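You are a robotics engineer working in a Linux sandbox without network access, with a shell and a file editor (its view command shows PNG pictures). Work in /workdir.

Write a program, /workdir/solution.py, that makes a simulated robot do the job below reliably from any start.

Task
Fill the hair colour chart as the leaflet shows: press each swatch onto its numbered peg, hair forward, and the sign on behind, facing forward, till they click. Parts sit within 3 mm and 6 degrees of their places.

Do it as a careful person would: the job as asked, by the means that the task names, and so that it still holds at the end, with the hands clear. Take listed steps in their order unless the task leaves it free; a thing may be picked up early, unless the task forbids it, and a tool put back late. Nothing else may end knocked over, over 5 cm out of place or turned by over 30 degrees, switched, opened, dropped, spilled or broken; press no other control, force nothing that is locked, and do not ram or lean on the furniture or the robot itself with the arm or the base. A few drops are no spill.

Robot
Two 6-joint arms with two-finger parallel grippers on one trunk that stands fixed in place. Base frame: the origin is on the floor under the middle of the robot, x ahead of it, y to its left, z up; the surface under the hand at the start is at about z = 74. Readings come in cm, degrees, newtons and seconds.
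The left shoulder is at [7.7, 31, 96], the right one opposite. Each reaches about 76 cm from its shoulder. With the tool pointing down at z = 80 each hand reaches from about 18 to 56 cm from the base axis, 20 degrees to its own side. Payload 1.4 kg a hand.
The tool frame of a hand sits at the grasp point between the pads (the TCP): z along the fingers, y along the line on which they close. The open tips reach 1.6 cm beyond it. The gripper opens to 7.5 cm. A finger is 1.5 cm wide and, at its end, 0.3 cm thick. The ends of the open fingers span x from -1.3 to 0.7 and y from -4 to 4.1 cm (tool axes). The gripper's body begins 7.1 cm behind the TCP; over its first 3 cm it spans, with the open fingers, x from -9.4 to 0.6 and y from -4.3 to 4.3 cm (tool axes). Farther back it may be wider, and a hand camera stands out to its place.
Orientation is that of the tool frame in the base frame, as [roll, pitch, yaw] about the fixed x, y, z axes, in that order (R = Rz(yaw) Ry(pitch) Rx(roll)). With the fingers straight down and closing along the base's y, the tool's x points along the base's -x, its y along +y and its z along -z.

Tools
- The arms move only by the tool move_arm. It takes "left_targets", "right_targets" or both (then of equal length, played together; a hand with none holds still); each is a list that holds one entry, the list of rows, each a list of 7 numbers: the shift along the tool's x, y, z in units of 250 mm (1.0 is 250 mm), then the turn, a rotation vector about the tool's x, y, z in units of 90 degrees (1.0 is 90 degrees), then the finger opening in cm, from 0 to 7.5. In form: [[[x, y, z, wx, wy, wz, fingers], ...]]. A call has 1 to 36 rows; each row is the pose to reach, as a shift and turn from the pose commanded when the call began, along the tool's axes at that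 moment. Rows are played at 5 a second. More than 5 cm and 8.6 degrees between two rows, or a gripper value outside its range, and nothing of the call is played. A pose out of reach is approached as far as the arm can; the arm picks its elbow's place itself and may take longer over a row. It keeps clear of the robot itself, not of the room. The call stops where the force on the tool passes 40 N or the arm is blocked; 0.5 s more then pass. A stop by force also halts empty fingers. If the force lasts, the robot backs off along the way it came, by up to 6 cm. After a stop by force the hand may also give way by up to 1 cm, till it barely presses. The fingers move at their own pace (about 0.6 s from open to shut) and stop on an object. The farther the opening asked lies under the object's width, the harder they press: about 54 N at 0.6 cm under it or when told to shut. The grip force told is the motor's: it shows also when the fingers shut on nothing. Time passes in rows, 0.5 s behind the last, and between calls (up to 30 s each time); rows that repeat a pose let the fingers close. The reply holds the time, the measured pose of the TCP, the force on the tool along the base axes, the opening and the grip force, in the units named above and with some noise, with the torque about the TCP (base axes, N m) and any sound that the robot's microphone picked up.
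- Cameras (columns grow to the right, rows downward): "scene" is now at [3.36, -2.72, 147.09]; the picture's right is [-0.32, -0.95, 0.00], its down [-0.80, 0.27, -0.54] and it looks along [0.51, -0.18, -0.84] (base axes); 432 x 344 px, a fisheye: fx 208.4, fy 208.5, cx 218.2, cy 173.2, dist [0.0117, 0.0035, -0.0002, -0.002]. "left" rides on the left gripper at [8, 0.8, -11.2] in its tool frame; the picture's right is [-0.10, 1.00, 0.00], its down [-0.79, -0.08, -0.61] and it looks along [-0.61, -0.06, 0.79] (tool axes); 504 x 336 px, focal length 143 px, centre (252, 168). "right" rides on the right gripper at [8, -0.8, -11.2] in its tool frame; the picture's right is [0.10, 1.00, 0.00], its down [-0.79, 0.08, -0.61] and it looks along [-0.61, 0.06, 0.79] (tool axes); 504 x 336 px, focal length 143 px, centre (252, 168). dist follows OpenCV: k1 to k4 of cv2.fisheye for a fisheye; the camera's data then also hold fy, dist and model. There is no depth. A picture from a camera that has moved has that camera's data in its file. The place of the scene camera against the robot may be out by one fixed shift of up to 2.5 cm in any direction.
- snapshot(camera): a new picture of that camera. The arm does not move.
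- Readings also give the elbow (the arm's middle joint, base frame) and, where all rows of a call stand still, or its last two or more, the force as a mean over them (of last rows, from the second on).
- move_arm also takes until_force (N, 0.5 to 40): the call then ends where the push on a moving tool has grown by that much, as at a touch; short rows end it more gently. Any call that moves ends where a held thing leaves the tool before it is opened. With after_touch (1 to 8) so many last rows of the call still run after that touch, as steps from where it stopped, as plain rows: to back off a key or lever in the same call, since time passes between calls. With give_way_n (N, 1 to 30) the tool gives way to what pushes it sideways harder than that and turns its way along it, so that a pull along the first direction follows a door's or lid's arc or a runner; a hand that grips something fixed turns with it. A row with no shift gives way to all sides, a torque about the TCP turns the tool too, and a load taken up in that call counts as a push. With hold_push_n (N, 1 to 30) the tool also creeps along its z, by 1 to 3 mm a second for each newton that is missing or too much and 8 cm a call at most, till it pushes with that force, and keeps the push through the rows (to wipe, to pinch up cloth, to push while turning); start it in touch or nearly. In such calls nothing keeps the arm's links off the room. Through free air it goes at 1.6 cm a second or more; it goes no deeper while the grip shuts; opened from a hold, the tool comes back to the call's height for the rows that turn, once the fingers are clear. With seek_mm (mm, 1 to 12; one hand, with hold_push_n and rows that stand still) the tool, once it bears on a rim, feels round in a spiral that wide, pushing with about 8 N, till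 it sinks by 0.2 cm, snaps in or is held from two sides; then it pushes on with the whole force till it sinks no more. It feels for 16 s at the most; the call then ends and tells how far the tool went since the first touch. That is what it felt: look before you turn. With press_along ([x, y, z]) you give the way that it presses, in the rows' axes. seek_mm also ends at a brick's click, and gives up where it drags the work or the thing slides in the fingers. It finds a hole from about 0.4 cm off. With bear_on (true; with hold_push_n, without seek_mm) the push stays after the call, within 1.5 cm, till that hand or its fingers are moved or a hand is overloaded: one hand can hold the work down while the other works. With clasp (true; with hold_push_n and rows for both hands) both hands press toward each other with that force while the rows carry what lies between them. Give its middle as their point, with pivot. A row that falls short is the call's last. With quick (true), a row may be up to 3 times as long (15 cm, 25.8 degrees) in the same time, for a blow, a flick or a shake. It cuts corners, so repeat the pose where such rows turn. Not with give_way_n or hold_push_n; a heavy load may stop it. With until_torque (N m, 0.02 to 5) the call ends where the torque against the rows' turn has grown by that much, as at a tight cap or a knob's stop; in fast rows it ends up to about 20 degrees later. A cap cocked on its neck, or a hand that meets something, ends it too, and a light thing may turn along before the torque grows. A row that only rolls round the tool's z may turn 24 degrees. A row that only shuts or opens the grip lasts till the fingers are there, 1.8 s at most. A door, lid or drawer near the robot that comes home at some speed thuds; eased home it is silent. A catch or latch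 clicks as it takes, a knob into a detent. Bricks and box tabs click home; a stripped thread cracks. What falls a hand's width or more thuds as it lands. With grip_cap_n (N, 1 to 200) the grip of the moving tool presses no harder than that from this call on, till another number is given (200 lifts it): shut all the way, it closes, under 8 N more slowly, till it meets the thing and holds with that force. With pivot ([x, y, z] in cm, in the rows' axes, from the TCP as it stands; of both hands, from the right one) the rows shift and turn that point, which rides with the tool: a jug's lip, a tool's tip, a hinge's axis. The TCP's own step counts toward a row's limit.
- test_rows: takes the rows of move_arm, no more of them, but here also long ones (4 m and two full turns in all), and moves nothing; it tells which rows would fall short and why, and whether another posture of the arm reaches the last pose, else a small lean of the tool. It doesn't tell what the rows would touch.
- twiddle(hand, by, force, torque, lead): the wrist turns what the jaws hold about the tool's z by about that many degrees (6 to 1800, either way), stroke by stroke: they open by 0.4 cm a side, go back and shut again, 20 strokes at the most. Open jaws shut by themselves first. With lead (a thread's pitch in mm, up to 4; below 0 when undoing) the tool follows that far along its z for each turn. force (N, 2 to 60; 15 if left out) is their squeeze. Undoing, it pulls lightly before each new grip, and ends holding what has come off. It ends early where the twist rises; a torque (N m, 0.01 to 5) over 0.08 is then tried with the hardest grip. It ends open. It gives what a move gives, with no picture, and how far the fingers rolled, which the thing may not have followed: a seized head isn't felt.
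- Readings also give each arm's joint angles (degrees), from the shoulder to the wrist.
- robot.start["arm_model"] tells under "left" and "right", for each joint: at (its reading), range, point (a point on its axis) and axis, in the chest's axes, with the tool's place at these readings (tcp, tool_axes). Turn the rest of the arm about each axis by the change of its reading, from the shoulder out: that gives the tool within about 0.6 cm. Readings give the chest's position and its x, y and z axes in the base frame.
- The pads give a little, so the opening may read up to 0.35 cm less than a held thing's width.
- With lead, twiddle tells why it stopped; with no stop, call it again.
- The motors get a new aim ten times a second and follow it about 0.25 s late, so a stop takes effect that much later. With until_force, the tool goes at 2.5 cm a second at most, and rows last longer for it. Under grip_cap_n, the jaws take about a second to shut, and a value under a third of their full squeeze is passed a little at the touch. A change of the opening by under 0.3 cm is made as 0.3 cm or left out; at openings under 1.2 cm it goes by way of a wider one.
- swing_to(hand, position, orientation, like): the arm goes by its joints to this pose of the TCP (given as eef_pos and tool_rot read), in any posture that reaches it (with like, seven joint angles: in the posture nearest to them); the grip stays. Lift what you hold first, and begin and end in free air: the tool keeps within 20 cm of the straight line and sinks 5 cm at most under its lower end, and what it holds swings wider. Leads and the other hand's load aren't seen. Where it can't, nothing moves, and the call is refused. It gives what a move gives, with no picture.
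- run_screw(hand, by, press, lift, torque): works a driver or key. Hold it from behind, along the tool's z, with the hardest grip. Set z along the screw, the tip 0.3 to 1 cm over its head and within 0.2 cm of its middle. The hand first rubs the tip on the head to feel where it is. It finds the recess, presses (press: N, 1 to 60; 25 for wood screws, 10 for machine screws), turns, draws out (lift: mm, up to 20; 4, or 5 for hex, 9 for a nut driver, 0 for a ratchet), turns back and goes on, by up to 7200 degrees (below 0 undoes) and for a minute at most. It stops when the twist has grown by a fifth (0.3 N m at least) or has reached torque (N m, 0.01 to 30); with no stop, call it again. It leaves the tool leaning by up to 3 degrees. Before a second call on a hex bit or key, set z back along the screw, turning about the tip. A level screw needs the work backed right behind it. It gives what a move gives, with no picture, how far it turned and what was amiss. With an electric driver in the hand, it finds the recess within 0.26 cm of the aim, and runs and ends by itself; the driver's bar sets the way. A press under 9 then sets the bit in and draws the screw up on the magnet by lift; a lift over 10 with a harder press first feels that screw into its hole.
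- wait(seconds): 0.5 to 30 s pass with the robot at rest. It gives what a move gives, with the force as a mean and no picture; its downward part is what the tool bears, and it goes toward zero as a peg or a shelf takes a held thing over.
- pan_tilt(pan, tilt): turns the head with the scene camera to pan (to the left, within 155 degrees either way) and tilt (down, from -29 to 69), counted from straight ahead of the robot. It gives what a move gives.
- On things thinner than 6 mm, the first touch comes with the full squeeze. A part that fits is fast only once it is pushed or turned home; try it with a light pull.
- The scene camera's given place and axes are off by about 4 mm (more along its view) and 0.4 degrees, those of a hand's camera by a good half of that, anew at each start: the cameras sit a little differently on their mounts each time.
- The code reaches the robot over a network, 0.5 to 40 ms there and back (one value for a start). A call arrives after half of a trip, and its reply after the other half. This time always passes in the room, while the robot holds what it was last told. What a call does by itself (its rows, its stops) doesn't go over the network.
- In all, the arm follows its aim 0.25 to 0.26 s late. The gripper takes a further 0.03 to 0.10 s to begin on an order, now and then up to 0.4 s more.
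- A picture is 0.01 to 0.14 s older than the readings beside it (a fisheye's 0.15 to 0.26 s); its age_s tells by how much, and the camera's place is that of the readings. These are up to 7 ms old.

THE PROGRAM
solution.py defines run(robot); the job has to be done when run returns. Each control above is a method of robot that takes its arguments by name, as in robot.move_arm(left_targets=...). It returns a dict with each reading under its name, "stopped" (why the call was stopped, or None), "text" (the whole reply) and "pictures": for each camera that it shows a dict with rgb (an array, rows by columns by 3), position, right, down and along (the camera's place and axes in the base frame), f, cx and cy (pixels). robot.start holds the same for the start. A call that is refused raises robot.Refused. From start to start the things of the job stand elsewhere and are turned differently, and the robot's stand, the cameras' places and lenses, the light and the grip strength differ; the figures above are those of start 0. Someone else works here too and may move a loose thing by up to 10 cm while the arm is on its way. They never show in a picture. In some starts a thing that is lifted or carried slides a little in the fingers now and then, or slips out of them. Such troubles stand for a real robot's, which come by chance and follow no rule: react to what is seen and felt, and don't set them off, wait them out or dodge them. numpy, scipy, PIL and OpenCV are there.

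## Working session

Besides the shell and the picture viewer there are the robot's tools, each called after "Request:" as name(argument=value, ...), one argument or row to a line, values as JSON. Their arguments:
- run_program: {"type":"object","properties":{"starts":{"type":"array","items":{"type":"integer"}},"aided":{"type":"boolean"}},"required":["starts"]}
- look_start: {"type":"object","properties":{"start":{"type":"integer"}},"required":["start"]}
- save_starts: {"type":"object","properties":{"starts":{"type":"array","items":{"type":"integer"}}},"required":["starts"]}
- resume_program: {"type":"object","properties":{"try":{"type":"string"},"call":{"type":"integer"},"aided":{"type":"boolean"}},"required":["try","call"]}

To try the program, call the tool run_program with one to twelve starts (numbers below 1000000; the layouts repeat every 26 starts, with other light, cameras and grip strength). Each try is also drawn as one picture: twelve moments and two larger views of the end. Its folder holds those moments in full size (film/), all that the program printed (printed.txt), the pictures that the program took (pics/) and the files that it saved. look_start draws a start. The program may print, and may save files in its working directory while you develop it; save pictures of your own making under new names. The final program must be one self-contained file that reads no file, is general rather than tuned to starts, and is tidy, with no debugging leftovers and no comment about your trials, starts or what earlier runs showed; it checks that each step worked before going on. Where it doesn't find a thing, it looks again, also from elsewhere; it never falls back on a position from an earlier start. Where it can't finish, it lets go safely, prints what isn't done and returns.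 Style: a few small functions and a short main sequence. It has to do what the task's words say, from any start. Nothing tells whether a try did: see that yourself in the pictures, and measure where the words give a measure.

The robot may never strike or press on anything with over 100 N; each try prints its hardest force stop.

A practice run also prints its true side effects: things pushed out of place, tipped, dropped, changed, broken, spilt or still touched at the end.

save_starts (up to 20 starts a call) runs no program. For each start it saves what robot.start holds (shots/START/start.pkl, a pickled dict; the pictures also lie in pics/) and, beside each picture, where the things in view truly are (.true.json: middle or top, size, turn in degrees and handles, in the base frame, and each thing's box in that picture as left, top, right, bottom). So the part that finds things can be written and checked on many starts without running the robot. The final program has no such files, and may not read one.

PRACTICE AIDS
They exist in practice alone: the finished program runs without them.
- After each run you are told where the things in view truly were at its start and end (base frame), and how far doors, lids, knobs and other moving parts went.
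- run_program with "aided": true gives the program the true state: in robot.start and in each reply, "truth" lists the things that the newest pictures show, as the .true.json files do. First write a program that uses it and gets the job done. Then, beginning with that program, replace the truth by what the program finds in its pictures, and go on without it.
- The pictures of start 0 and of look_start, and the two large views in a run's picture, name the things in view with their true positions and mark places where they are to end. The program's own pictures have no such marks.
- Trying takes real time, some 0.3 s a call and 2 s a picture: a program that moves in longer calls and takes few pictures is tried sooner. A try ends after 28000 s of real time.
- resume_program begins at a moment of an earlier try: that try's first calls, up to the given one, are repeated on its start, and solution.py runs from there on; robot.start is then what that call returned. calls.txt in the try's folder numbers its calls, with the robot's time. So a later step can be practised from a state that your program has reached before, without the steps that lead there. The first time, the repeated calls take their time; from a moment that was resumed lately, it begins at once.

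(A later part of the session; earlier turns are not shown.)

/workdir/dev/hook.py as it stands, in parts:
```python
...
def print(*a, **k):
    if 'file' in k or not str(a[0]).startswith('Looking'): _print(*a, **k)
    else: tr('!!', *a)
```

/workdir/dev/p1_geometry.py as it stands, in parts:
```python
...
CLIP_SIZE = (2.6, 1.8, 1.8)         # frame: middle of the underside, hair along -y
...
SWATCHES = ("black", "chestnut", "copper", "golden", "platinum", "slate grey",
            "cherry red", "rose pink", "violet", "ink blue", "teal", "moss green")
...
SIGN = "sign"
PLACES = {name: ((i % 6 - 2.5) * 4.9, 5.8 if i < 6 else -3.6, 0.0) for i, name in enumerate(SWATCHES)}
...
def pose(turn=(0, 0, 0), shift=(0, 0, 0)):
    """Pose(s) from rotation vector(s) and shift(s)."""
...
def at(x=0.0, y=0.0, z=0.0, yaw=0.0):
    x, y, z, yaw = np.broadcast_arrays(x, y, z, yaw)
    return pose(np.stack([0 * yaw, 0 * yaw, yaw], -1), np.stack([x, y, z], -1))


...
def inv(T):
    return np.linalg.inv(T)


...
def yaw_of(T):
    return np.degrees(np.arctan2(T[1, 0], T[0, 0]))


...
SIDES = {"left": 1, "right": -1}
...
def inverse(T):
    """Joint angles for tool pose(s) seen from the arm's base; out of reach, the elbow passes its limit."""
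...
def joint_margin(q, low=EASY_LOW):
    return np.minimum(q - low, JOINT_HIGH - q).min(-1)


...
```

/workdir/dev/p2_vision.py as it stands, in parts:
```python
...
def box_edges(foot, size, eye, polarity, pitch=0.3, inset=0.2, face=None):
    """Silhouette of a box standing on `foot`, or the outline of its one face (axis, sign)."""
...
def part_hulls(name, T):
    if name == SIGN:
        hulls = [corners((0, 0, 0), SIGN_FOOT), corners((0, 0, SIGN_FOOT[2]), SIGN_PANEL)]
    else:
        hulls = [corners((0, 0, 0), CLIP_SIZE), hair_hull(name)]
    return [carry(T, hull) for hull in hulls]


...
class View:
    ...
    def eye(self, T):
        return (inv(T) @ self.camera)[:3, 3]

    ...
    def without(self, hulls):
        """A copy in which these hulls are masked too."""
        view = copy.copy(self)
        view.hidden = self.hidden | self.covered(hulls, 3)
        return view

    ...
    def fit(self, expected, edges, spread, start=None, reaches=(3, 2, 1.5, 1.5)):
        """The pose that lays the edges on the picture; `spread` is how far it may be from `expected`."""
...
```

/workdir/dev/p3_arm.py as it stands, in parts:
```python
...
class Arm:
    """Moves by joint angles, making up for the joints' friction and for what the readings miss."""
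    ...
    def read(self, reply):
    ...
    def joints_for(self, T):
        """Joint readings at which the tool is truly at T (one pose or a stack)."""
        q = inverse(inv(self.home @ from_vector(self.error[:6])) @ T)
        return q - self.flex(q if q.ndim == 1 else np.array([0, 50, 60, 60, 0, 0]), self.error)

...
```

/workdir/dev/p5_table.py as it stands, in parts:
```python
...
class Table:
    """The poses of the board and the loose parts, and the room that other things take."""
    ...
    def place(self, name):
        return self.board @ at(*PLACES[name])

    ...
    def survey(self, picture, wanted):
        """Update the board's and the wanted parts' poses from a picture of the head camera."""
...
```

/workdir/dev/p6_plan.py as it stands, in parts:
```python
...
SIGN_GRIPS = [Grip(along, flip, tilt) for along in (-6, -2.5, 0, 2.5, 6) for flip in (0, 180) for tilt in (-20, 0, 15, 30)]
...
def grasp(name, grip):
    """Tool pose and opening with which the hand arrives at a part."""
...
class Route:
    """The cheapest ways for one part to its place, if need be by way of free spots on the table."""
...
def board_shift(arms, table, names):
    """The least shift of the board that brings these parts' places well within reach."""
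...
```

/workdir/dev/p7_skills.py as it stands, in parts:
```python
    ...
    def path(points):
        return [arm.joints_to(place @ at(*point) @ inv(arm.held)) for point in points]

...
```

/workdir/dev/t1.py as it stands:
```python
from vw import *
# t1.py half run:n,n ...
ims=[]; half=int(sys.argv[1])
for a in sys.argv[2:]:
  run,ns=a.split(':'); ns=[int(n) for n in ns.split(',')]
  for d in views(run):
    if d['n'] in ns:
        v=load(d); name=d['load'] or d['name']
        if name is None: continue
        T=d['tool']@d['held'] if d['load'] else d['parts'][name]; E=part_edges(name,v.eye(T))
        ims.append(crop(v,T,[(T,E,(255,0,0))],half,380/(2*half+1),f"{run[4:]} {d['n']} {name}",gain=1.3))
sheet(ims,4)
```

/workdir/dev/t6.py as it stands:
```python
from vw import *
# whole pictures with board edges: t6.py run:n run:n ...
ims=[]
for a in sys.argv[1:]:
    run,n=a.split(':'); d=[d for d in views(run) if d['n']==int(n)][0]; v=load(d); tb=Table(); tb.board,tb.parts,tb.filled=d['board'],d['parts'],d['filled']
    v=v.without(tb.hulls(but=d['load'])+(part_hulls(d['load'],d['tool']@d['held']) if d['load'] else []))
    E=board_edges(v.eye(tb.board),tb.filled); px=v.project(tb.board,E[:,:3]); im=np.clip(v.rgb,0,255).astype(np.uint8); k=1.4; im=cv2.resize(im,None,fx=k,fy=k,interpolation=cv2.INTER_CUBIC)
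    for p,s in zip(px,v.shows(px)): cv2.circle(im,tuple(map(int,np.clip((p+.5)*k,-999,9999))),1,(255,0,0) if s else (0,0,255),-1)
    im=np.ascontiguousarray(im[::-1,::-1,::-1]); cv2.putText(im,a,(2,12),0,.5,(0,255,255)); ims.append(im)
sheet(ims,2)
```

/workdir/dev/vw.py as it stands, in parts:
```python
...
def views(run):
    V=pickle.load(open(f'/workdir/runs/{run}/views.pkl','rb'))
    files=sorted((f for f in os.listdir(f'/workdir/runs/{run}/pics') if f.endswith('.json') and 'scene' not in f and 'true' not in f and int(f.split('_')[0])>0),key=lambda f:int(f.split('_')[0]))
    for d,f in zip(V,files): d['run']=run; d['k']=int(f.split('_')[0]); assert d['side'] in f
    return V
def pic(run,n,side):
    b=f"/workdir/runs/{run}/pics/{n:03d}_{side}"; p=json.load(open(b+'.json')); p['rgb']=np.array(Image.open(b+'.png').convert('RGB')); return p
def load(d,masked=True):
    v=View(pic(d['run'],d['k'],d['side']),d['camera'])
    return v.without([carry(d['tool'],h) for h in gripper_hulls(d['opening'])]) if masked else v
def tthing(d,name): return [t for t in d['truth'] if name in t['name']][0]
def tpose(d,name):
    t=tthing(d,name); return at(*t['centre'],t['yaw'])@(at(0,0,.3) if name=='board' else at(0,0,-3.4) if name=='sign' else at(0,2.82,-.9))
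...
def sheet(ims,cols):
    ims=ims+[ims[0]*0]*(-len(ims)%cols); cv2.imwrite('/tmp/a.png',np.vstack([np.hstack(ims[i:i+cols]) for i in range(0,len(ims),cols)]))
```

View /tmp/a.png

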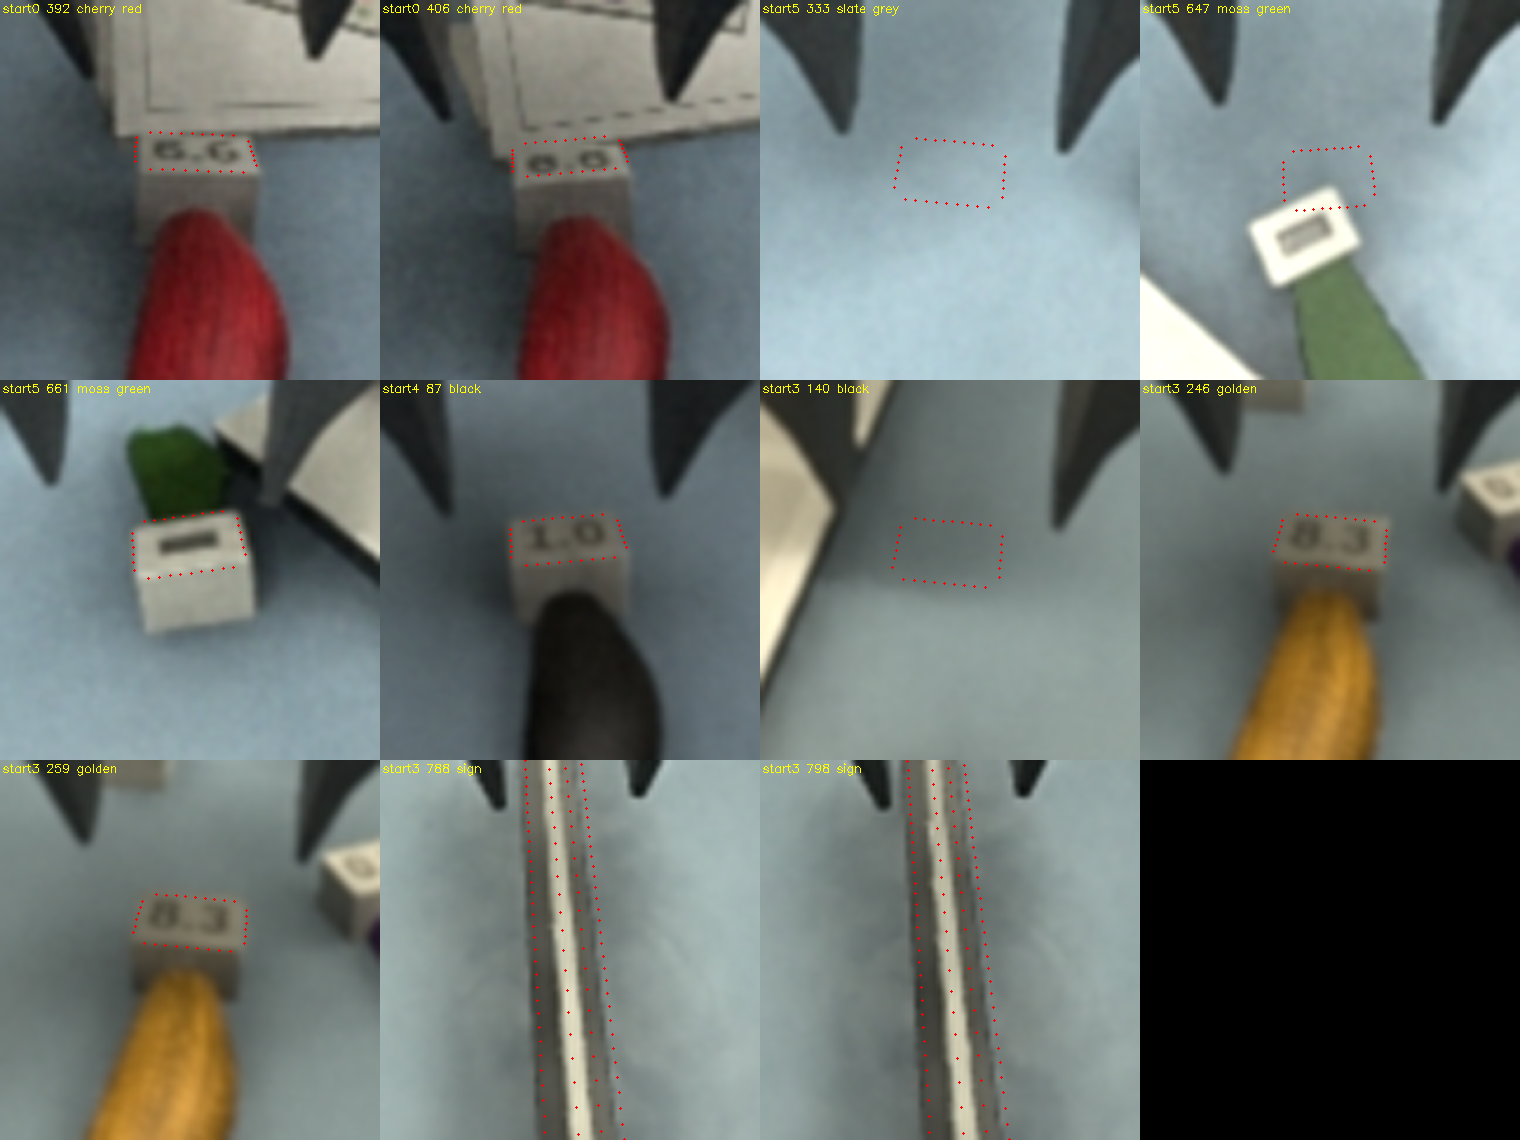

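```bash
cd /workdir; awk '/PICK moss/{f=1} f' runs/018_start5/trace.txt | head -42 | cut -c1-140; echo; grep -h -B2 -A6 SLID runs/018_start{2,4,5}/trace.txt | grep -E 'SLID|match|place' | cut -c1-140 | head -24
```

```text
594 PICK moss green right (0, 0, 5, 0, 0)
597  part share 1.00/30 [-2.59  0.09 -0.13 -0.02]
600  part share 1.00/30 [ 0.21  0.02 -0.01 -0.05]
607  held 2.54 [-0.03 -0.   -0.    0.    0.11  0.08]
607 STAGE moss green [ 30. -15.] 30
613 PICK moss green right (0, 180, 5, 0, 0)
617  part share 1.00/30 [-1.43 -0.13 -0.01  0.02]
620  part share 1.00/30 [ 0.47  0.06 -0.01 -0.04]
626  held 2.55 [-0.1   0.   -0.   -0.   -0.05  0.07]
626 SEAT moss green
630   match 0.22 best 0.22 1
630  load share 1.00/30 [ 0. -0.  0.  0. -0.  0.] 2.54 
630  place share 1.00/105 [11.17  0.31  1.13 -0.64  6.61  4.23] true[-1.23 12.65  1.9   7.  ] tilt 130
638   match 0.05 best 0.22 8
638  load share 1.00/105 [ 0. -0.  0.  0. -0.  0.] 2.54 SLID
638  place share 1.00/90 [12.64  1.64 -0.03 -0.71  5.91  3.3 ] true[-0.91 12.49  1.8   3.  ] tilt 144
638 STAGE moss green [ 30. -12.] 30
644 PICK moss green right (0, 180, -5, 0, -10)
647   SETBACK in see_part the moss green is not where it was share 1.00/90
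647 !! Looking again: the moss green is not where it was
654 survey [40.47  1.83] 171 missing [] off ['moss green']
654 PICK moss green right (0, 180, 15, -8, -10)
658  part share 0.93/28 [-7.54  0.17 -0.42 -0.05]
661   SETBACK in see_part the moss green is not lying as expected share 0.67/20
661 !! Looking again: the moss green is not lying as expected
669 survey [40.47  1.83] 171 missing [] off ['moss green']
669 PICK moss green right (0, 180, 25, 0, 0)
673  part share 0.87/26 [ 1.2  -0.07  1.31 -0.26]
676   SETBACK in see_part the moss green is not lying as expected share 0.60/18
676 !! Looking again: the moss green is not lying as expected
684 survey [40.47  1.83] 171 missing [] off ['moss green']
684 PICK moss green right (0, 180, 15, -8, 0)
688  part share 0.87/26 [1.14 0.03 0.04 0.09]
691  part share 0.93/28 [-0.1  -0.08  0.21 -0.02]
699  held 2.54 [-0.09 -0.    0.    0.   -0.04 -0.1 ]
699 SEAT moss green
702   match 0.21 best 0.26 10
702  load share 0.93/28 [-0. -0.  0.  0. -0.  0.] 2.54 
702  place share 1.00/50 [-0.24  0.28 -0.06 -0.2   0.13  3.48] true[ -0.77  -6.77   3.6  175.  ] tilt 178
707   match 0.29 best 0.32 -10
707  load share 1.00/50 [-0. -0.  0.  0. -0.  0.] 2.54 
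707   SETBACK in see_place the board is not where it was share 1.00/35

731  load share 0.47/32 [-0. -0.  0.  0.  0.  0.] 0.39 SLID
731   SETBACK in see_place the board is not where it was share 1.00/17
685  place share 0.98/51 [-0.57  0.39  0.35  0.07 -0.22  3.68] true[ 0.1  -0.22  3.7   1.  ] tilt 1
690   match 0.18 best 0.3 -13
690  load share 0.98/51 [-0.  0. -0.  0.  0.  0.] 2.52 SLID
690   SETBACK in see_place the board is not where it was share 1.00/33
138   match -0.17 best 0.78 6
138  load share 0.97/419 [ 0. -0.  0.  0.  0.  0.] 2.54 SLID
138  place share 0.97/416 [ 0.14 -0.21  0.04  0.15  0.01  1.6 ] true[ 0.2  -0.03  2.   -0.  ] tilt 4
630  place share 1.00/105 [11.17  0.31  1.13 -0.64  6.61  4.23] true[-1.23 12.65  1.9   7.  ] tilt 130
638   match 0.05 best 0.22 8
638  load share 1.00/105 [ 0. -0.  0.  0. -0.  0.] 2.54 SLID
638  place share 1.00/90 [12.64  1.64 -0.03 -0.71  5.91  3.3 ] true[-0.91 12.49  1.8   3.  ] tilt 144
751  place share 1.00/51 [-0.05  0.11 -0.09 -0.12  0.13  3.57] true[ -0.31  -6.83   3.7  178.  ] tilt 179
754   match 0.22 best 0.38 -10
754  load share 1.00/51 [-0. -0.  0.  0. -0.  0.] 2.51 SLID
754   SETBACK in see_place the board is not where it was share 1.00/33
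```

```bash
cd /workdir/dev; cat lg.py; python3 lg.py 018_start5 624 638 | cut -c1-260; cat > t7.py <<'EOF'
from vw import *
ims=[]
for a in sys.argv[1:]:
  run,ns=a.split(':')
  for d in views(run):
    if str(d['n']) in ns.split(','):
        im=np.ascontiguousarray(np.clip(load(d).rgb,0,255).astype(np.uint8)[::-1,::-1,::-1]); cv2.putText(im,f"{run} {d['n']}",(2,12),0,.5,(0,255,255)); ims.append(im)
sheet(ims,3)
EOF
python3 t7.py 018_start5:$(python3 -c "
from vw import *
print(','.join(str(d['n']) for d in views('018_start5') if 620<d['n']<640))") && echo ok
```

```text
import pickle,sys,numpy as np
np.set_printoptions(precision=2, suppress=True, linewidth=190)
L=pickle.load(open(f'/workdir/runs/{sys.argv[1]}/log.pkl','rb'))
for i in range(int(sys.argv[2])-1,int(sys.argv[3])):
    n,kw,r=L[i]
    if n!='move_arm': print(i+1,n); continue
    k=list(kw)[0]; s=k.split('_')[0]; rows=np.array(kw[k][0])
    print(i+1,s[0],len(rows),rows[-1]*[25,25,25,90,90,90,1],r[s+'_eef_pos'],r[s+'_force'],r[s+'_width'],r.get('heard') or '',r['stopped'] or '')
624 r 1 [-0.02 -0.05 -0.   -0.02  0.02 -0.05  0.  ] [29.61, -13.51, 76.34] [-0.4, 0.2, 0.4] 2.55  
625 snapshot
626 r 3 [-0.68  0.62 -3.94 -0.72 -0.07  0.36  0.  ] [29.69, -13.68, 79.81] [-0.1, 0.0, -1.2] 2.55  
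627 r 36 [  18.65    9.54   -2.49  -14.62    1.79 -138.47    0.  ] [28.48, 3.45, 82.21] [-1.0, -6.0, 2.7] 2.54  
628 r 6 [-1.1   0.21 -0.05  0.23 -0.7  -5.55  0.  ] [28.31, 3.7, 82.1] [0.5, -6.1, 1.6] 2.54  
629 r 2 [ 4.79 -0.18 -1.16  0.03 10.73  1.07  0.  ] [28.28, 3.43, 82.14] [0.9, 0.8, 0.7] 2.54  
630 snapshot
631 r 5 [ -6.61   0.76   2.4   -0.52 -11.08   1.46   0.  ] [28.38, 4.3, 81.44] [-0.1, -9.7, 6.1] 2.54  
632 r 5 [ 0.69  0.25  0.36 -0.41  1.08  0.03  0.  ] [28.36, 4.38, 81.29] [1.0, -6.6, 6.9] 2.54  
633 swing_to
634 r 5 [ -5.32   1.13   1.95  -1.72 -11.61   0.16   0.  ] [28.34, 4.42, 81.26] [3.1, -1.7, 10.4] 2.54  
635 swing_to
636 r 4 [ -5.28   1.1    1.93  -1.85 -11.54   0.26   0.  ] [28.37, 4.52, 81.12] [2.4, -1.7, 9.9] 2.54  
637 r 2 [ 4.7  -1.06 -2.82  2.09 11.27 -0.22  0.  ] [28.36, 4.17, 81.24] [2.3, 4.3, 1.0] 2.54  
638 snapshot
ok
```

View /tmp/a.png

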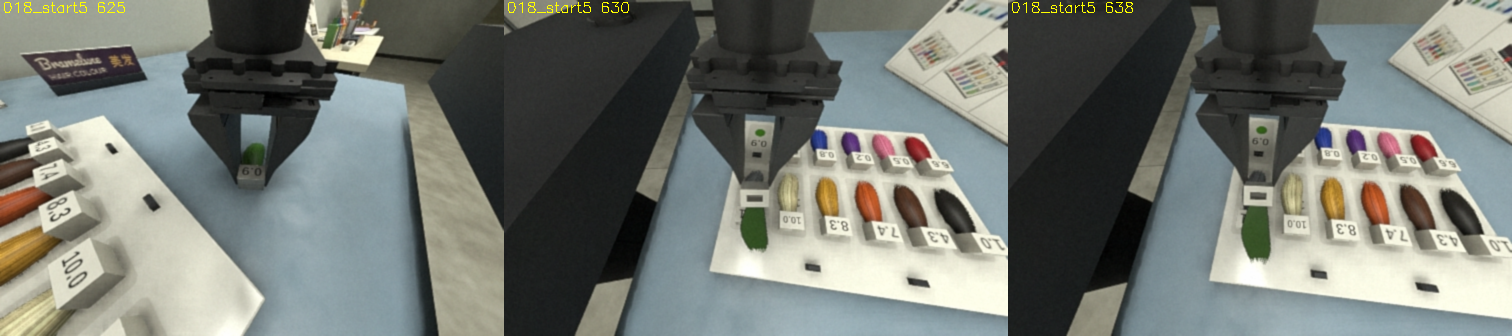

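```bash
cd /workdir/dev
grep -h match ../runs/018_*/trace.txt | awk '{print $3"/"$5}' | sort -n | head -40 | tr '\n' ' '; grep -h match ../runs/018_*/trace.txt | wc -l
for a in 018_start5:181 018_start2:752; do r=${a%:*}; n=${a#*:}; grep -B4 "^$n .*SETBACK" ../runs/$r/trace.txt | cut -c1-130; python3 lg.py $r $((n-5)) $n | cut -c1-150; done; grep -B3 "SETBACK.*do not get" ../runs/018_start1/trace.txt | cut -c1-130
```

```text
-0.17/0.78 0.05/0.22 0.18/0.3 0.19/0.28 0.21/0.26 0.22/0.22 0.22/0.38 0.25/0.27 0.29/0.32 0.32/0.32 0.33/0.33 0.33/0.33 0.36/0.36 0.38/0.38 0.38/0.38 0.39/0.39 0.42/0.42 0.43/0.43 0.47/0.47 0.47/0.47 0.49/0.49 0.5/0.5 0.52/0.52 0.55/0.55 0.56/0.56 0.56/0.56 0.58/0.58 0.58/0.58 0.61/0.61 0.61/0.61 0.62/0.62 0.63/0.63 0.63/0.63 0.64/0.64 0.64/0.64 0.66/0.66 0.66/0.66 0.66/0.66 0.67/0.67 0.68/0.68 194
170  PRESS 1 calls 5 [-0.29 -0.09  0.2   0.11 -0.01 -0.01]
172 PICK chestnut right (0, 0, 15, 0, 0)
175  part share 1.00/30 [ 2.16  0.   -0.05  0.05]
178  part share 1.00/30 [ 0.62  0.02  0.05 -0.14]
181   SETBACK in pick the fingers do not get to the chestnut share 1.00/30
176 r 3 [ 1.56 -0.1   3.84 -0.95  0.75 -2.26  4.4 ] [57.02, -17.3, 80.2] [4.1, 1.6, 0.8] 4.43  
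177 r 1 [-0.6   0.17 -0.76  0.18 -1.13  0.34  4.4 ] [56.89, -17.27, 80.14] [-4.0, -0.4, 0.3] 4.43  
178 snapshot
179 r 2 [ 1.24 -0.19  2.63 -0.3   1.16 -0.93  4.4 ] [57.09, -17.25, 78.42] [0.5, 0.5, 0.6] 4.43  
180 r 2 [ 0.5  -0.25  1.62  0.8  -0.17  0.05  4.4 ] [56.97, -17.43, 76.48] [-1.9, 0.0, 1.0] 4.43  
181 r 1 [-1.68  0.68 -1.8  -1.42 -2.52  0.85  4.4 ] [57.59, -17.11, 77.44] [2.6, 0.9, 0.4] 4.43  
738 STAGE sign [54. 21.] 0
743 PICK sign left (-2, 0, 30, 0, 0)
746  part share 0.94/160 [ 0.3   0.81  0.04 -0.19]
749  part share 0.90/152 [-0.03  0.02 -0.   -0.14]
752   SETBACK in pick the fingers do not get to the sign share 0.90/152
747 l 3 [ 2.04  0.55  4.08 -1.24  0.2  -0.17  2.6 ] [53.77, 19.08, 84.17] [-0.2, 0.3, 1.0] 2.61  
748 l 1 [-0.53 -0.34 -0.65  0.6  -0.62 -0.03  2.6 ] [53.78, 19.04, 84.25] [0.6, -0.5, -0.2] 2.61  
749 snapshot
750 l 1 [0.95 0.27 1.19 0.03 0.8  0.14 2.6 ] [53.95, 19.06, 83.55] [0.9, -0.6, 1.3] 2.61  
751 l 2 [ 1.65 -0.09  2.26 -0.05 -0.03  0.07  2.6 ] [53.69, 18.99, 80.57] [0.2, 0.5, 1.8] 2.61  
752 l 1 [-0.53 -0.27 -0.19  0.31 -0.22  0.44  2.6 ] [53.56, 18.93, 80.39] [-1.2, 0.3, 0.7] 2.61  
353 PICK cherry red left (0, 0, 40, 0, 0)
357  part share 1.00/30 [ 3.14 -0.16  0.15  0.01]
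361  part share 1.00/30 [ 0.76  0.02 -0.08 -0.01]
364   SETBACK in pick the fingers do not get to the cherry red share 1.00/30
```

```bash
cd /workdir/dev; cat > t8.py <<'EOF'
from vw import *
import glob
run=sys.argv[1]
class R: start=pickle.load(open('../shots/2/start.pkl','rb'))
arms=[Arm(R,s) for s in SIDES]
d=views(run)[-1]; fs=sorted(int(os.path.basename(f).split('_')[0]) for f in glob.glob(f'../runs/{run}/pics/*scene.png'))
tb=Table(); tb.survey(pic(run,fs[1],'scene'),list(PLACES)); tb.filled=list(SWATCHES); tb.board=d['board']; tb.survey(pic(run,fs[-2],'scene'),[SIGN])
print(tb.board[:3,3],tb.parts[SIGN][:3,3],yaw_of(tb.parts[SIGN]))
r=Route(arms,tb,SIGN); print(len(r.spots)); print(r.from_hand.reshape(2,5,2,4).round(1))
h=r.heights; im=np.uint8(np.clip((h-74)*9,0,255)); cv2.imwrite('/tmp/a.png',cv2.resize(np.dstack([im,im,np.maximum(im,np.uint8(tb.foreign)*60)]),None,fx=2,fy=2))
EOF
python3 t8.py 018_start1
```

```text
[46.75 -6.91 75.4 ] [ 67.33 -32.67  74.  ] -105.00000000000001
1722
[[[[inf inf inf inf]
   [inf inf inf inf]]

  [[inf inf inf inf]
   [inf inf inf inf]]

  [[inf inf inf inf]
   [inf inf inf inf]]

  [[inf inf inf inf]
   [inf inf inf inf]]

  [[inf inf inf inf]
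   [inf inf inf inf]]]


 [[[inf inf inf inf]
   [inf inf inf inf]]

  [[inf inf inf inf]
   [inf inf inf inf]]

  [[inf inf inf inf]
   [inf inf inf inf]]

  [[inf inf inf inf]
   [inf inf inf inf]]

  [[inf inf inf inf]
   [inf inf inf inf]]]]
```

View /tmp/a.png

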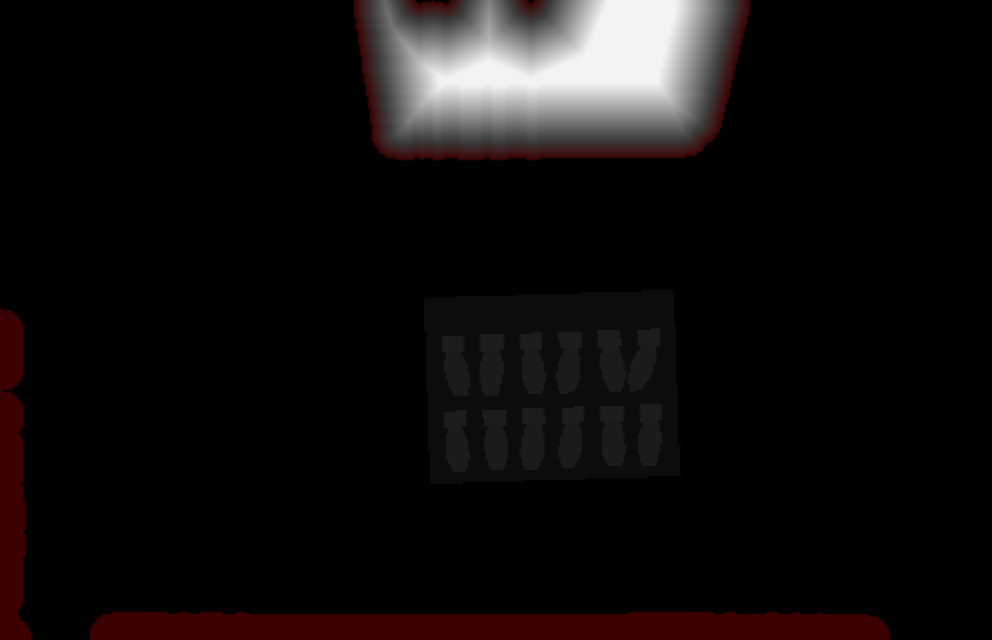

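```bash
cd /workdir/dev; python3 - <<'EOF'
import pickle,numpy as np
np.set_printoptions(precision=2, suppress=True, linewidth=190)
for run,s,a,b in(('018_start5','right',177,184),('018_start2','left',749,754),('018_start1','left',360,366)):
    L=pickle.load(open(f'../runs/{run}/log.pkl','rb'))
    for i in range(a-1,b):
        n,kw,r=L[i]
        if n=='move_arm': print(i+1,r['t'],np.array(kw[s+'_targets'][0][-1])*[25,25,25,90,90,90,1],np.array(r[s+'_joint angles']),r[s+'_eef_pos'],r[s+'_force'])
EOF
```

```text
177 285.1 [-0.6   0.17 -0.76  0.18 -1.13  0.34  4.4 ] [14.6 58.1  0.  58.5 45.3 95.3 13.8] [56.89, -17.27, 80.14] [-4.0, -0.4, 0.3]
179 286.1 [ 1.24 -0.19  2.63 -0.3   1.16 -0.93  4.4 ] [14.5 59.8  0.  59.2 42.6 94.9 13.2] [57.09, -17.25, 78.42] [0.5, 0.5, 0.6]
180 287.0 [ 0.5  -0.25  1.62  0.8  -0.17  0.05  4.4 ] [14.4 61.4  0.  60.7 39.8 95.1 12.9] [56.97, -17.43, 76.48] [-1.9, 0.0, 1.0]
181 288.0 [-1.68  0.68 -1.8  -1.42 -2.52  0.85  4.4 ] [14.5 61.1  0.  59.2 40.5 94.8 13.3] [57.59, -17.11, 77.44] [2.6, 0.9, 0.4]
182 289.3 [ 0.3  -0.07  0.31  0.37  0.79 -0.25  5.43] [14.5 61.1  0.  59.1 40.7 94.9 13.3] [57.54, -17.1, 77.43] [-0.8, -1.9, -0.2]
183 290.6 [-2.26  0.07 -5.67 -0.17 -0.89 -0.06  5.43] [14.5 57.9  0.  53.7 49.4 94.9 13.2] [57.52, -17.06, 82.39] [0.1, -0.9, -2.1]
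184 296.0 [ 27.95 -30.84 -24.17  10.65  17.35  41.92   5.43] [-44.5   2.7   0.  105.5  68.4  92.   -1.9] [23.61, -48.35, 96.17] [1.7, -1.3, 0.5]
750 1127.8 [0.95 0.27 1.19 0.03 0.8  0.14 2.6 ] [14.2 34.4  0.  97.8 13.4 98.  14.6] [53.95, 19.06, 83.55] [0.9, -0.6, 1.3]
751 1128.7 [ 1.65 -0.09  2.26 -0.05 -0.03  0.07  2.6 ] [ 14.4  37.5   0.  100.2   8.2  98.   14.7] [53.69, 18.99, 80.57] [0.2, 0.5, 1.8]
752 1129.4 [-0.53 -0.27 -0.19  0.31 -0.22  0.44  2.6 ] [14.5 37.9  0.  99.7  9.1 97.9 14.6] [53.56, 18.93, 80.39] [-1.2, 0.3, 0.7]
753 1130.7 [ 0.23  0.04 -0.25 -0.14  0.02 -0.34  3.61] [14.5 37.8  0.  99.6  9.1 97.9 14.6] [53.58, 18.86, 80.43] [0.0, -0.9, 0.2]
754 1132.1 [-3.6  -0.33 -4.78  0.36 -0.96 -0.    3.61] [14.5 32.4  0.  96.1 18.1 97.9 14.6] [53.46, 18.92, 85.34] [-0.8, -0.3, -1.2]
362 518.7 [ 1.41 -0.35  1.68 -0.7  -0.6  -0.91  4.4 ] [ 14.6  70.6   0.   43.9  27.2 112.3  30.7] [68.39, 18.15, 79.16] [-8.1, 3.0, 0.7]
363 519.7 [ 1.99  0.48  1.43 -0.55  0.92  0.59  4.4 ] [ 14.7  72.4   0.   44.6  25.1 112.5  31. ] [68.26, 18.08, 77.17] [-2.7, 0.4, 1.6]
364 520.7 [-2.35 -0.35 -1.25  0.92 -1.88 -0.46  4.4 ] [ 14.6  72.    0.   43.9  25.6 112.6  30.7] [68.54, 18.18, 77.98] [5.3, -1.3, -1.1]
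365 522.0 [ 0.56  0.18  0.25 -0.09  0.87 -0.05  5.42] [ 14.5  72.1   0.   44.5  25.2 112.6  30.8] [68.38, 18.29, 77.56] [-0.2, -0.9, -0.3]
366 523.4 [-3.94 -0.12 -4.43  0.34 -0.59 -0.39  5.42] [ 14.5  66.9   0.   44.3  31.1 112.6  30.7] [67.85, 18.49, 82.08] [-2.4, 1.1, -0.9]
```

```bash
cd /workdir/dev; cat > t9.py <<'EOF'
from vw import *
# friction per run
for run in sys.argv[1:]:
    L=pickle.load(open(f'../runs/{run}/log.pkl','rb'))
    for side in SIDES:
        class R: start=pickle.load(open('../shots/2/start.pkl','rb'))
        arm=Arm(R,side); aim=None; rows_=[]
        for n,kw,r in L:
            if n=='swing_to' and kw['hand']==side: arm.read(r); aim=inv(arm.home)@pose(np.degrees(Rotation.from_euler('xyz',kw['orientation'],degrees=True).as_rotvec()),kw['position'])
            if n=='move_arm' and side+'_targets' in kw:
                q0=arm.q; arm.read(r); rows=np.array(kw[side+'_targets'][0])
                if aim is None: continue
                aim=aim@pose(rows[-1,3:6]*90,rows[-1,:3]*25)
                if r['stopped']: aim=None; continue
                if len(rows)<=3 and np.abs(r[side+'_force'][2])<4 and not (abs(r[side+'_width']-2.54)<.1 and r[side+'_eef_pos'][2]<78.5): rows_.append(np.r_[arm.q-q0,inverse(aim)-arm.q])
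        A=np.array(rows_); o=[]
        for j in range(6):
            m=np.abs(A[:,j])>.25; s=np.sign(A[m,j]); X=np.c_[s,s*0+1]; c=np.linalg.lstsq(X,A[m,6+j],rcond=None)[0]; o.append(f'{c[0]:.2f}{c[1]:+.2f}~{np.std(A[m,6+j]-X@c):.2f}')
        print(run,side[0],len(A),*o)
EOF
python3 t9.py 018_start{0,1,2,3,4,5}; cat >> t8.py <<'EOF'
grasps=np.array([grasp(SIGN,g)[0] for g in SIGN_GRIPS])
for arm in arms:
    q=arm.joints_for(r.place@grasps); m=joint_margin(q)
    for i in np.argsort(-m)[:4]: print(arm.side,SIGN_GRIPS[i],q[i],m[i].round(1))
print(board_shift(arms,tb,[SIGN]))
EOF
python3 t8.py 018_start1 | tail -9; grep -E 'calib|BOARD|pulled' ../runs/018_start1/trace.txt
```

```text
018_start0 l 143 0.45-0.41~0.92 0.83-0.04~0.39 0.25-0.17~0.76 0.55+0.68~1.85 0.11+0.18~0.58 0.58-0.29~0.65
018_start0 r 206 0.28+0.07~0.18 0.81-0.02~0.37 0.48+0.05~0.95 -0.75+0.71~3.87 0.26-0.05~0.30 0.41+0.18~0.67
018_start1 l 87 0.24-0.03~0.08 0.84+0.04~0.31 0.37-0.08~0.42 0.34-0.07~0.29 0.22-0.07~0.47 0.27+0.00~0.17
018_start1 r 155 0.61+0.14~0.49 0.85-0.06~0.21 0.60+0.03~0.58 -0.14+0.70~3.00 0.28-0.07~0.21 0.31-0.04~0.31
018_start2 l 193 0.45+0.07~0.37 0.70-0.05~0.35 0.94-0.22~0.94 -1.57-0.05~5.22 -0.05+0.22~1.60 0.31+0.14~0.40
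018_start2 r 111 0.22-0.03~0.11 0.88-0.04~0.29 0.56-0.17~0.43 0.41+0.00~0.40 0.25+0.01~0.11 0.27+0.01~0.13
018_start3 l 153 0.39-0.18~0.22 0.80-0.03~0.30 0.61+0.21~0.83 -0.54+1.26~4.06 0.25+0.13~0.43 0.48-0.35~0.58
018_start3 r 184 0.92-0.73~1.36 0.81-0.09~0.26 0.56-0.04~0.36 -0.03-0.59~1.25 0.14+0.18~0.86 0.53-0.39~0.93
018_start4 l 201 0.19-0.08~0.14 0.77-0.05~0.26 0.44-0.09~0.32 0.39-0.07~0.28 0.30-0.06~0.11 0.26-0.05~0.11
018_start4 r 124 0.22+0.01~0.07 0.78-0.13~0.22 0.47+0.04~0.25 0.42-0.11~0.23 0.27-0.00~0.09 0.30+0.01~0.19
018_start5 l 76 0.23-0.00~0.05 0.81-0.09~0.27 0.43-0.01~0.33 0.44-0.11~0.37 0.30-0.07~0.13 0.37+0.04~0.15
018_start5 r 241 0.18+0.01~0.08 0.76-0.07~0.19 0.42-0.02~0.31 0.30-0.10~0.30 0.29-0.02~0.11 0.30+0.03~0.19
left Grip(along=-6, flip=180, tilt=-20, lean=0, skew=0) [ -21.99   75.63   24.2    69.12   18.22 -115.23] -14.8
left Grip(along=-6, flip=0, tilt=-20, lean=0, skew=0) [-38.87  77.35  13.49  89.16 -15.01  47.47] -25.5
left Grip(along=-6, flip=0, tilt=15, lean=0, skew=0) [-30.84  73.13  13.49  71.77  12.57  56.36] -25.5
left Grip(along=-6, flip=0, tilt=0, lean=0, skew=0) [-34.65  74.17  13.49  78.97   0.    53.45] -25.5
right Grip(along=6, flip=0, tilt=-20, lean=0, skew=0) [  7.87  66.61  43.55  66.54 -19.89  96.35] 4.5
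right Grip(along=2.5, flip=0, tilt=-20, lean=0, skew=0) [ 11.69  67.98  40.87  66.48 -19.7  100.41] 1.9
right Grip(along=6, flip=180, tilt=30, lean=0, skew=0) [ 13.36  66.64  38.23  67.45 -29.34 -76.82] -0.8
right Grip(along=0, flip=0, tilt=-20, lean=0, skew=0) [ 14.38  69.78  37.3   67.28 -19.51 103.25] -1.7
[-1.  0.]
40 calib left [ 0.26 -1.24 -0.    1.26 -0.36 -0.62 -0.19  0.59 -0.25  3.99 -0.31  0.09  0.04  0.04  0.32  0.21]
75 calib right [-0.21 -0.25 -0.    0.21 -0.7  -0.09 -0.04 -0.02 -0.22  0.78 -0.83  0.96  0.02  0.05  0.23  0.14]
81 BOARD [-7. -1.]
105  pulled [-6.01 -0.94] -88
105 BOARD [-1.  0.]
125  pulled [-6.23 -0.89] -88
125 BOARD [-1.  0.]
145  pulled [-6.32 -0.77] -88
635 BOARD
659  pulled [-4.71 -0.66] -88
659 BOARD
682  pulled [-2.44 -0.28] -88
```

```bash
cd /workdir/dev; cat > t10.py <<'EOF'
from vw import *
old=board_edges
def new_edges(eye,filled,mode):
    E=[old(eye,filled)]
    for name in filled:
        if name==SIGN: continue
        foot=np.array(PLACES[name]); sight=(eye-foot)/np.linalg.norm(eye-foot)
        for axis,sign in((0,-1),(0,1),(1,1)):
            if sign*sight[axis]>.35 and np.linalg.norm(eye-foot)<24:
                e=box_edges(foot,CLIP_SIZE,eye,1,.5,.3,(axis,sign))
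                E.append(e if mode==1 else e[e[:,5]==0] if mode==2 else e[(e[:,5]==0)&(e[:,2]>1)])
    return np.vstack(E)
res={m:[] for m in range(5)}
for run in sys.argv[1:]:
  for d in views(run):
    if d['by']!='see_place' or len(d['filled'])<9: continue
    t=tthing(d,d['load'])
    if t['tilt']>8: continue
    tb=Table(); tb.board,tb.parts,tb.filled=d['board'],d['parts'],d['filled']; v0=load(d); P=d['tool']@d['held']; name=d['load']
    true=(inv(tpose(d,'board')@at(*PLACES[name]))@tpose(d,name))[:3,3]
    for m in range(5):
        hulls=tb.hulls(but=name) if m==0 else [h for n,T in tb.parts.items() if n!=name for h in part_hulls(n,T)]
        v=v0.without(hulls+part_hulls(name,P)); E=old(v.eye(tb.board),tb.filled) if m in(0,4) else new_edges(v.eye(tb.board),tb.filled,m)
        b=tb.board@at(.2,-.2,0,.5); f=v.fit(b,E,(0.4,0.4,2,.5,.5,.25),b,(4,3,2,1.5)); est=(inv(f.pose@at(*PLACES[name]))@P)[:3,3]
        res[m].append([name==SIGN,f.share,f.count,*(est-true)])
for m,A in res.items():
    A=np.array(A)
    for sg in(0,1):
        B=A[A[:,0]==sg]; print(m,sg,len(B),'share',np.percentile(B[:,1],[0,10,50]),'count',np.percentile(B[:,2],[0,10,50]),'bias',B[:,3:].mean(0),'rms',np.sqrt((B[:,3:]**2).mean(0)),'max',np.abs(B[:,3:]).max(0))
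EOF
python3 t10.py 018_start{0,1,2,3,4,5}
```

```text
0 0 60 share [0.92 0.96 1.  ] count [32. 33. 59.] bias [-0.06  0.03  0.08] rms [0.08 0.1  0.14] max [0.16 0.25 0.3 ]
0 1 25 share [0.6  0.82 1.  ] count [ 9.  25.4 30. ] bias [-0.06  0.02  0.02] rms [0.12 0.09 0.33] max [0.3  0.34 0.56]
1 0 60 share [0.66 0.8  0.86] count [ 91.  117.2 136. ] bias [-0.06  0.03  0.08] rms [0.07 0.1  0.13] max [0.17 0.25 0.3 ]
1 1 25 share [0.71 0.72 0.92] count [59.  60.4 67. ] bias [-0.   -0.03  0.03] rms [0.07 0.06 0.28] max [0.19 0.13 0.51]
2 0 60 share [0.69 0.9  0.95] count [ 87. 103. 119.] bias [-0.06  0.02  0.07] rms [0.07 0.09 0.12] max [0.17 0.25 0.3 ]
2 1 25 share [0.79 0.82 0.97] count [57. 57. 63.] bias [ 0.02 -0.01 -0.02] rms [0.06 0.06 0.33] max [0.18 0.13 0.54]
3 0 60 share [0.65 0.9  0.95] count [78. 78. 97.] bias [-0.06  0.    0.08] rms [0.07 0.09 0.12] max [0.17 0.25 0.3 ]
3 1 25 share [0.71 0.79 0.96] count [54. 54. 60.] bias [ 0.04  0.02 -0.02] rms [0.07 0.19 0.34] max [0.19 0.91 0.54]
4 0 60 share [0.64 0.89 0.94] count [50.  51.  76.5] bias [-0.06  0.02  0.09] rms [0.08 0.09 0.15] max [0.16 0.25 0.3 ]
4 1 25 share [0.71 0.8  0.96] count [51.  51.4 56. ] bias [-0.12  0.    0.  ] rms [0.14 0.07 0.34] max [0.29 0.15 0.59]
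```

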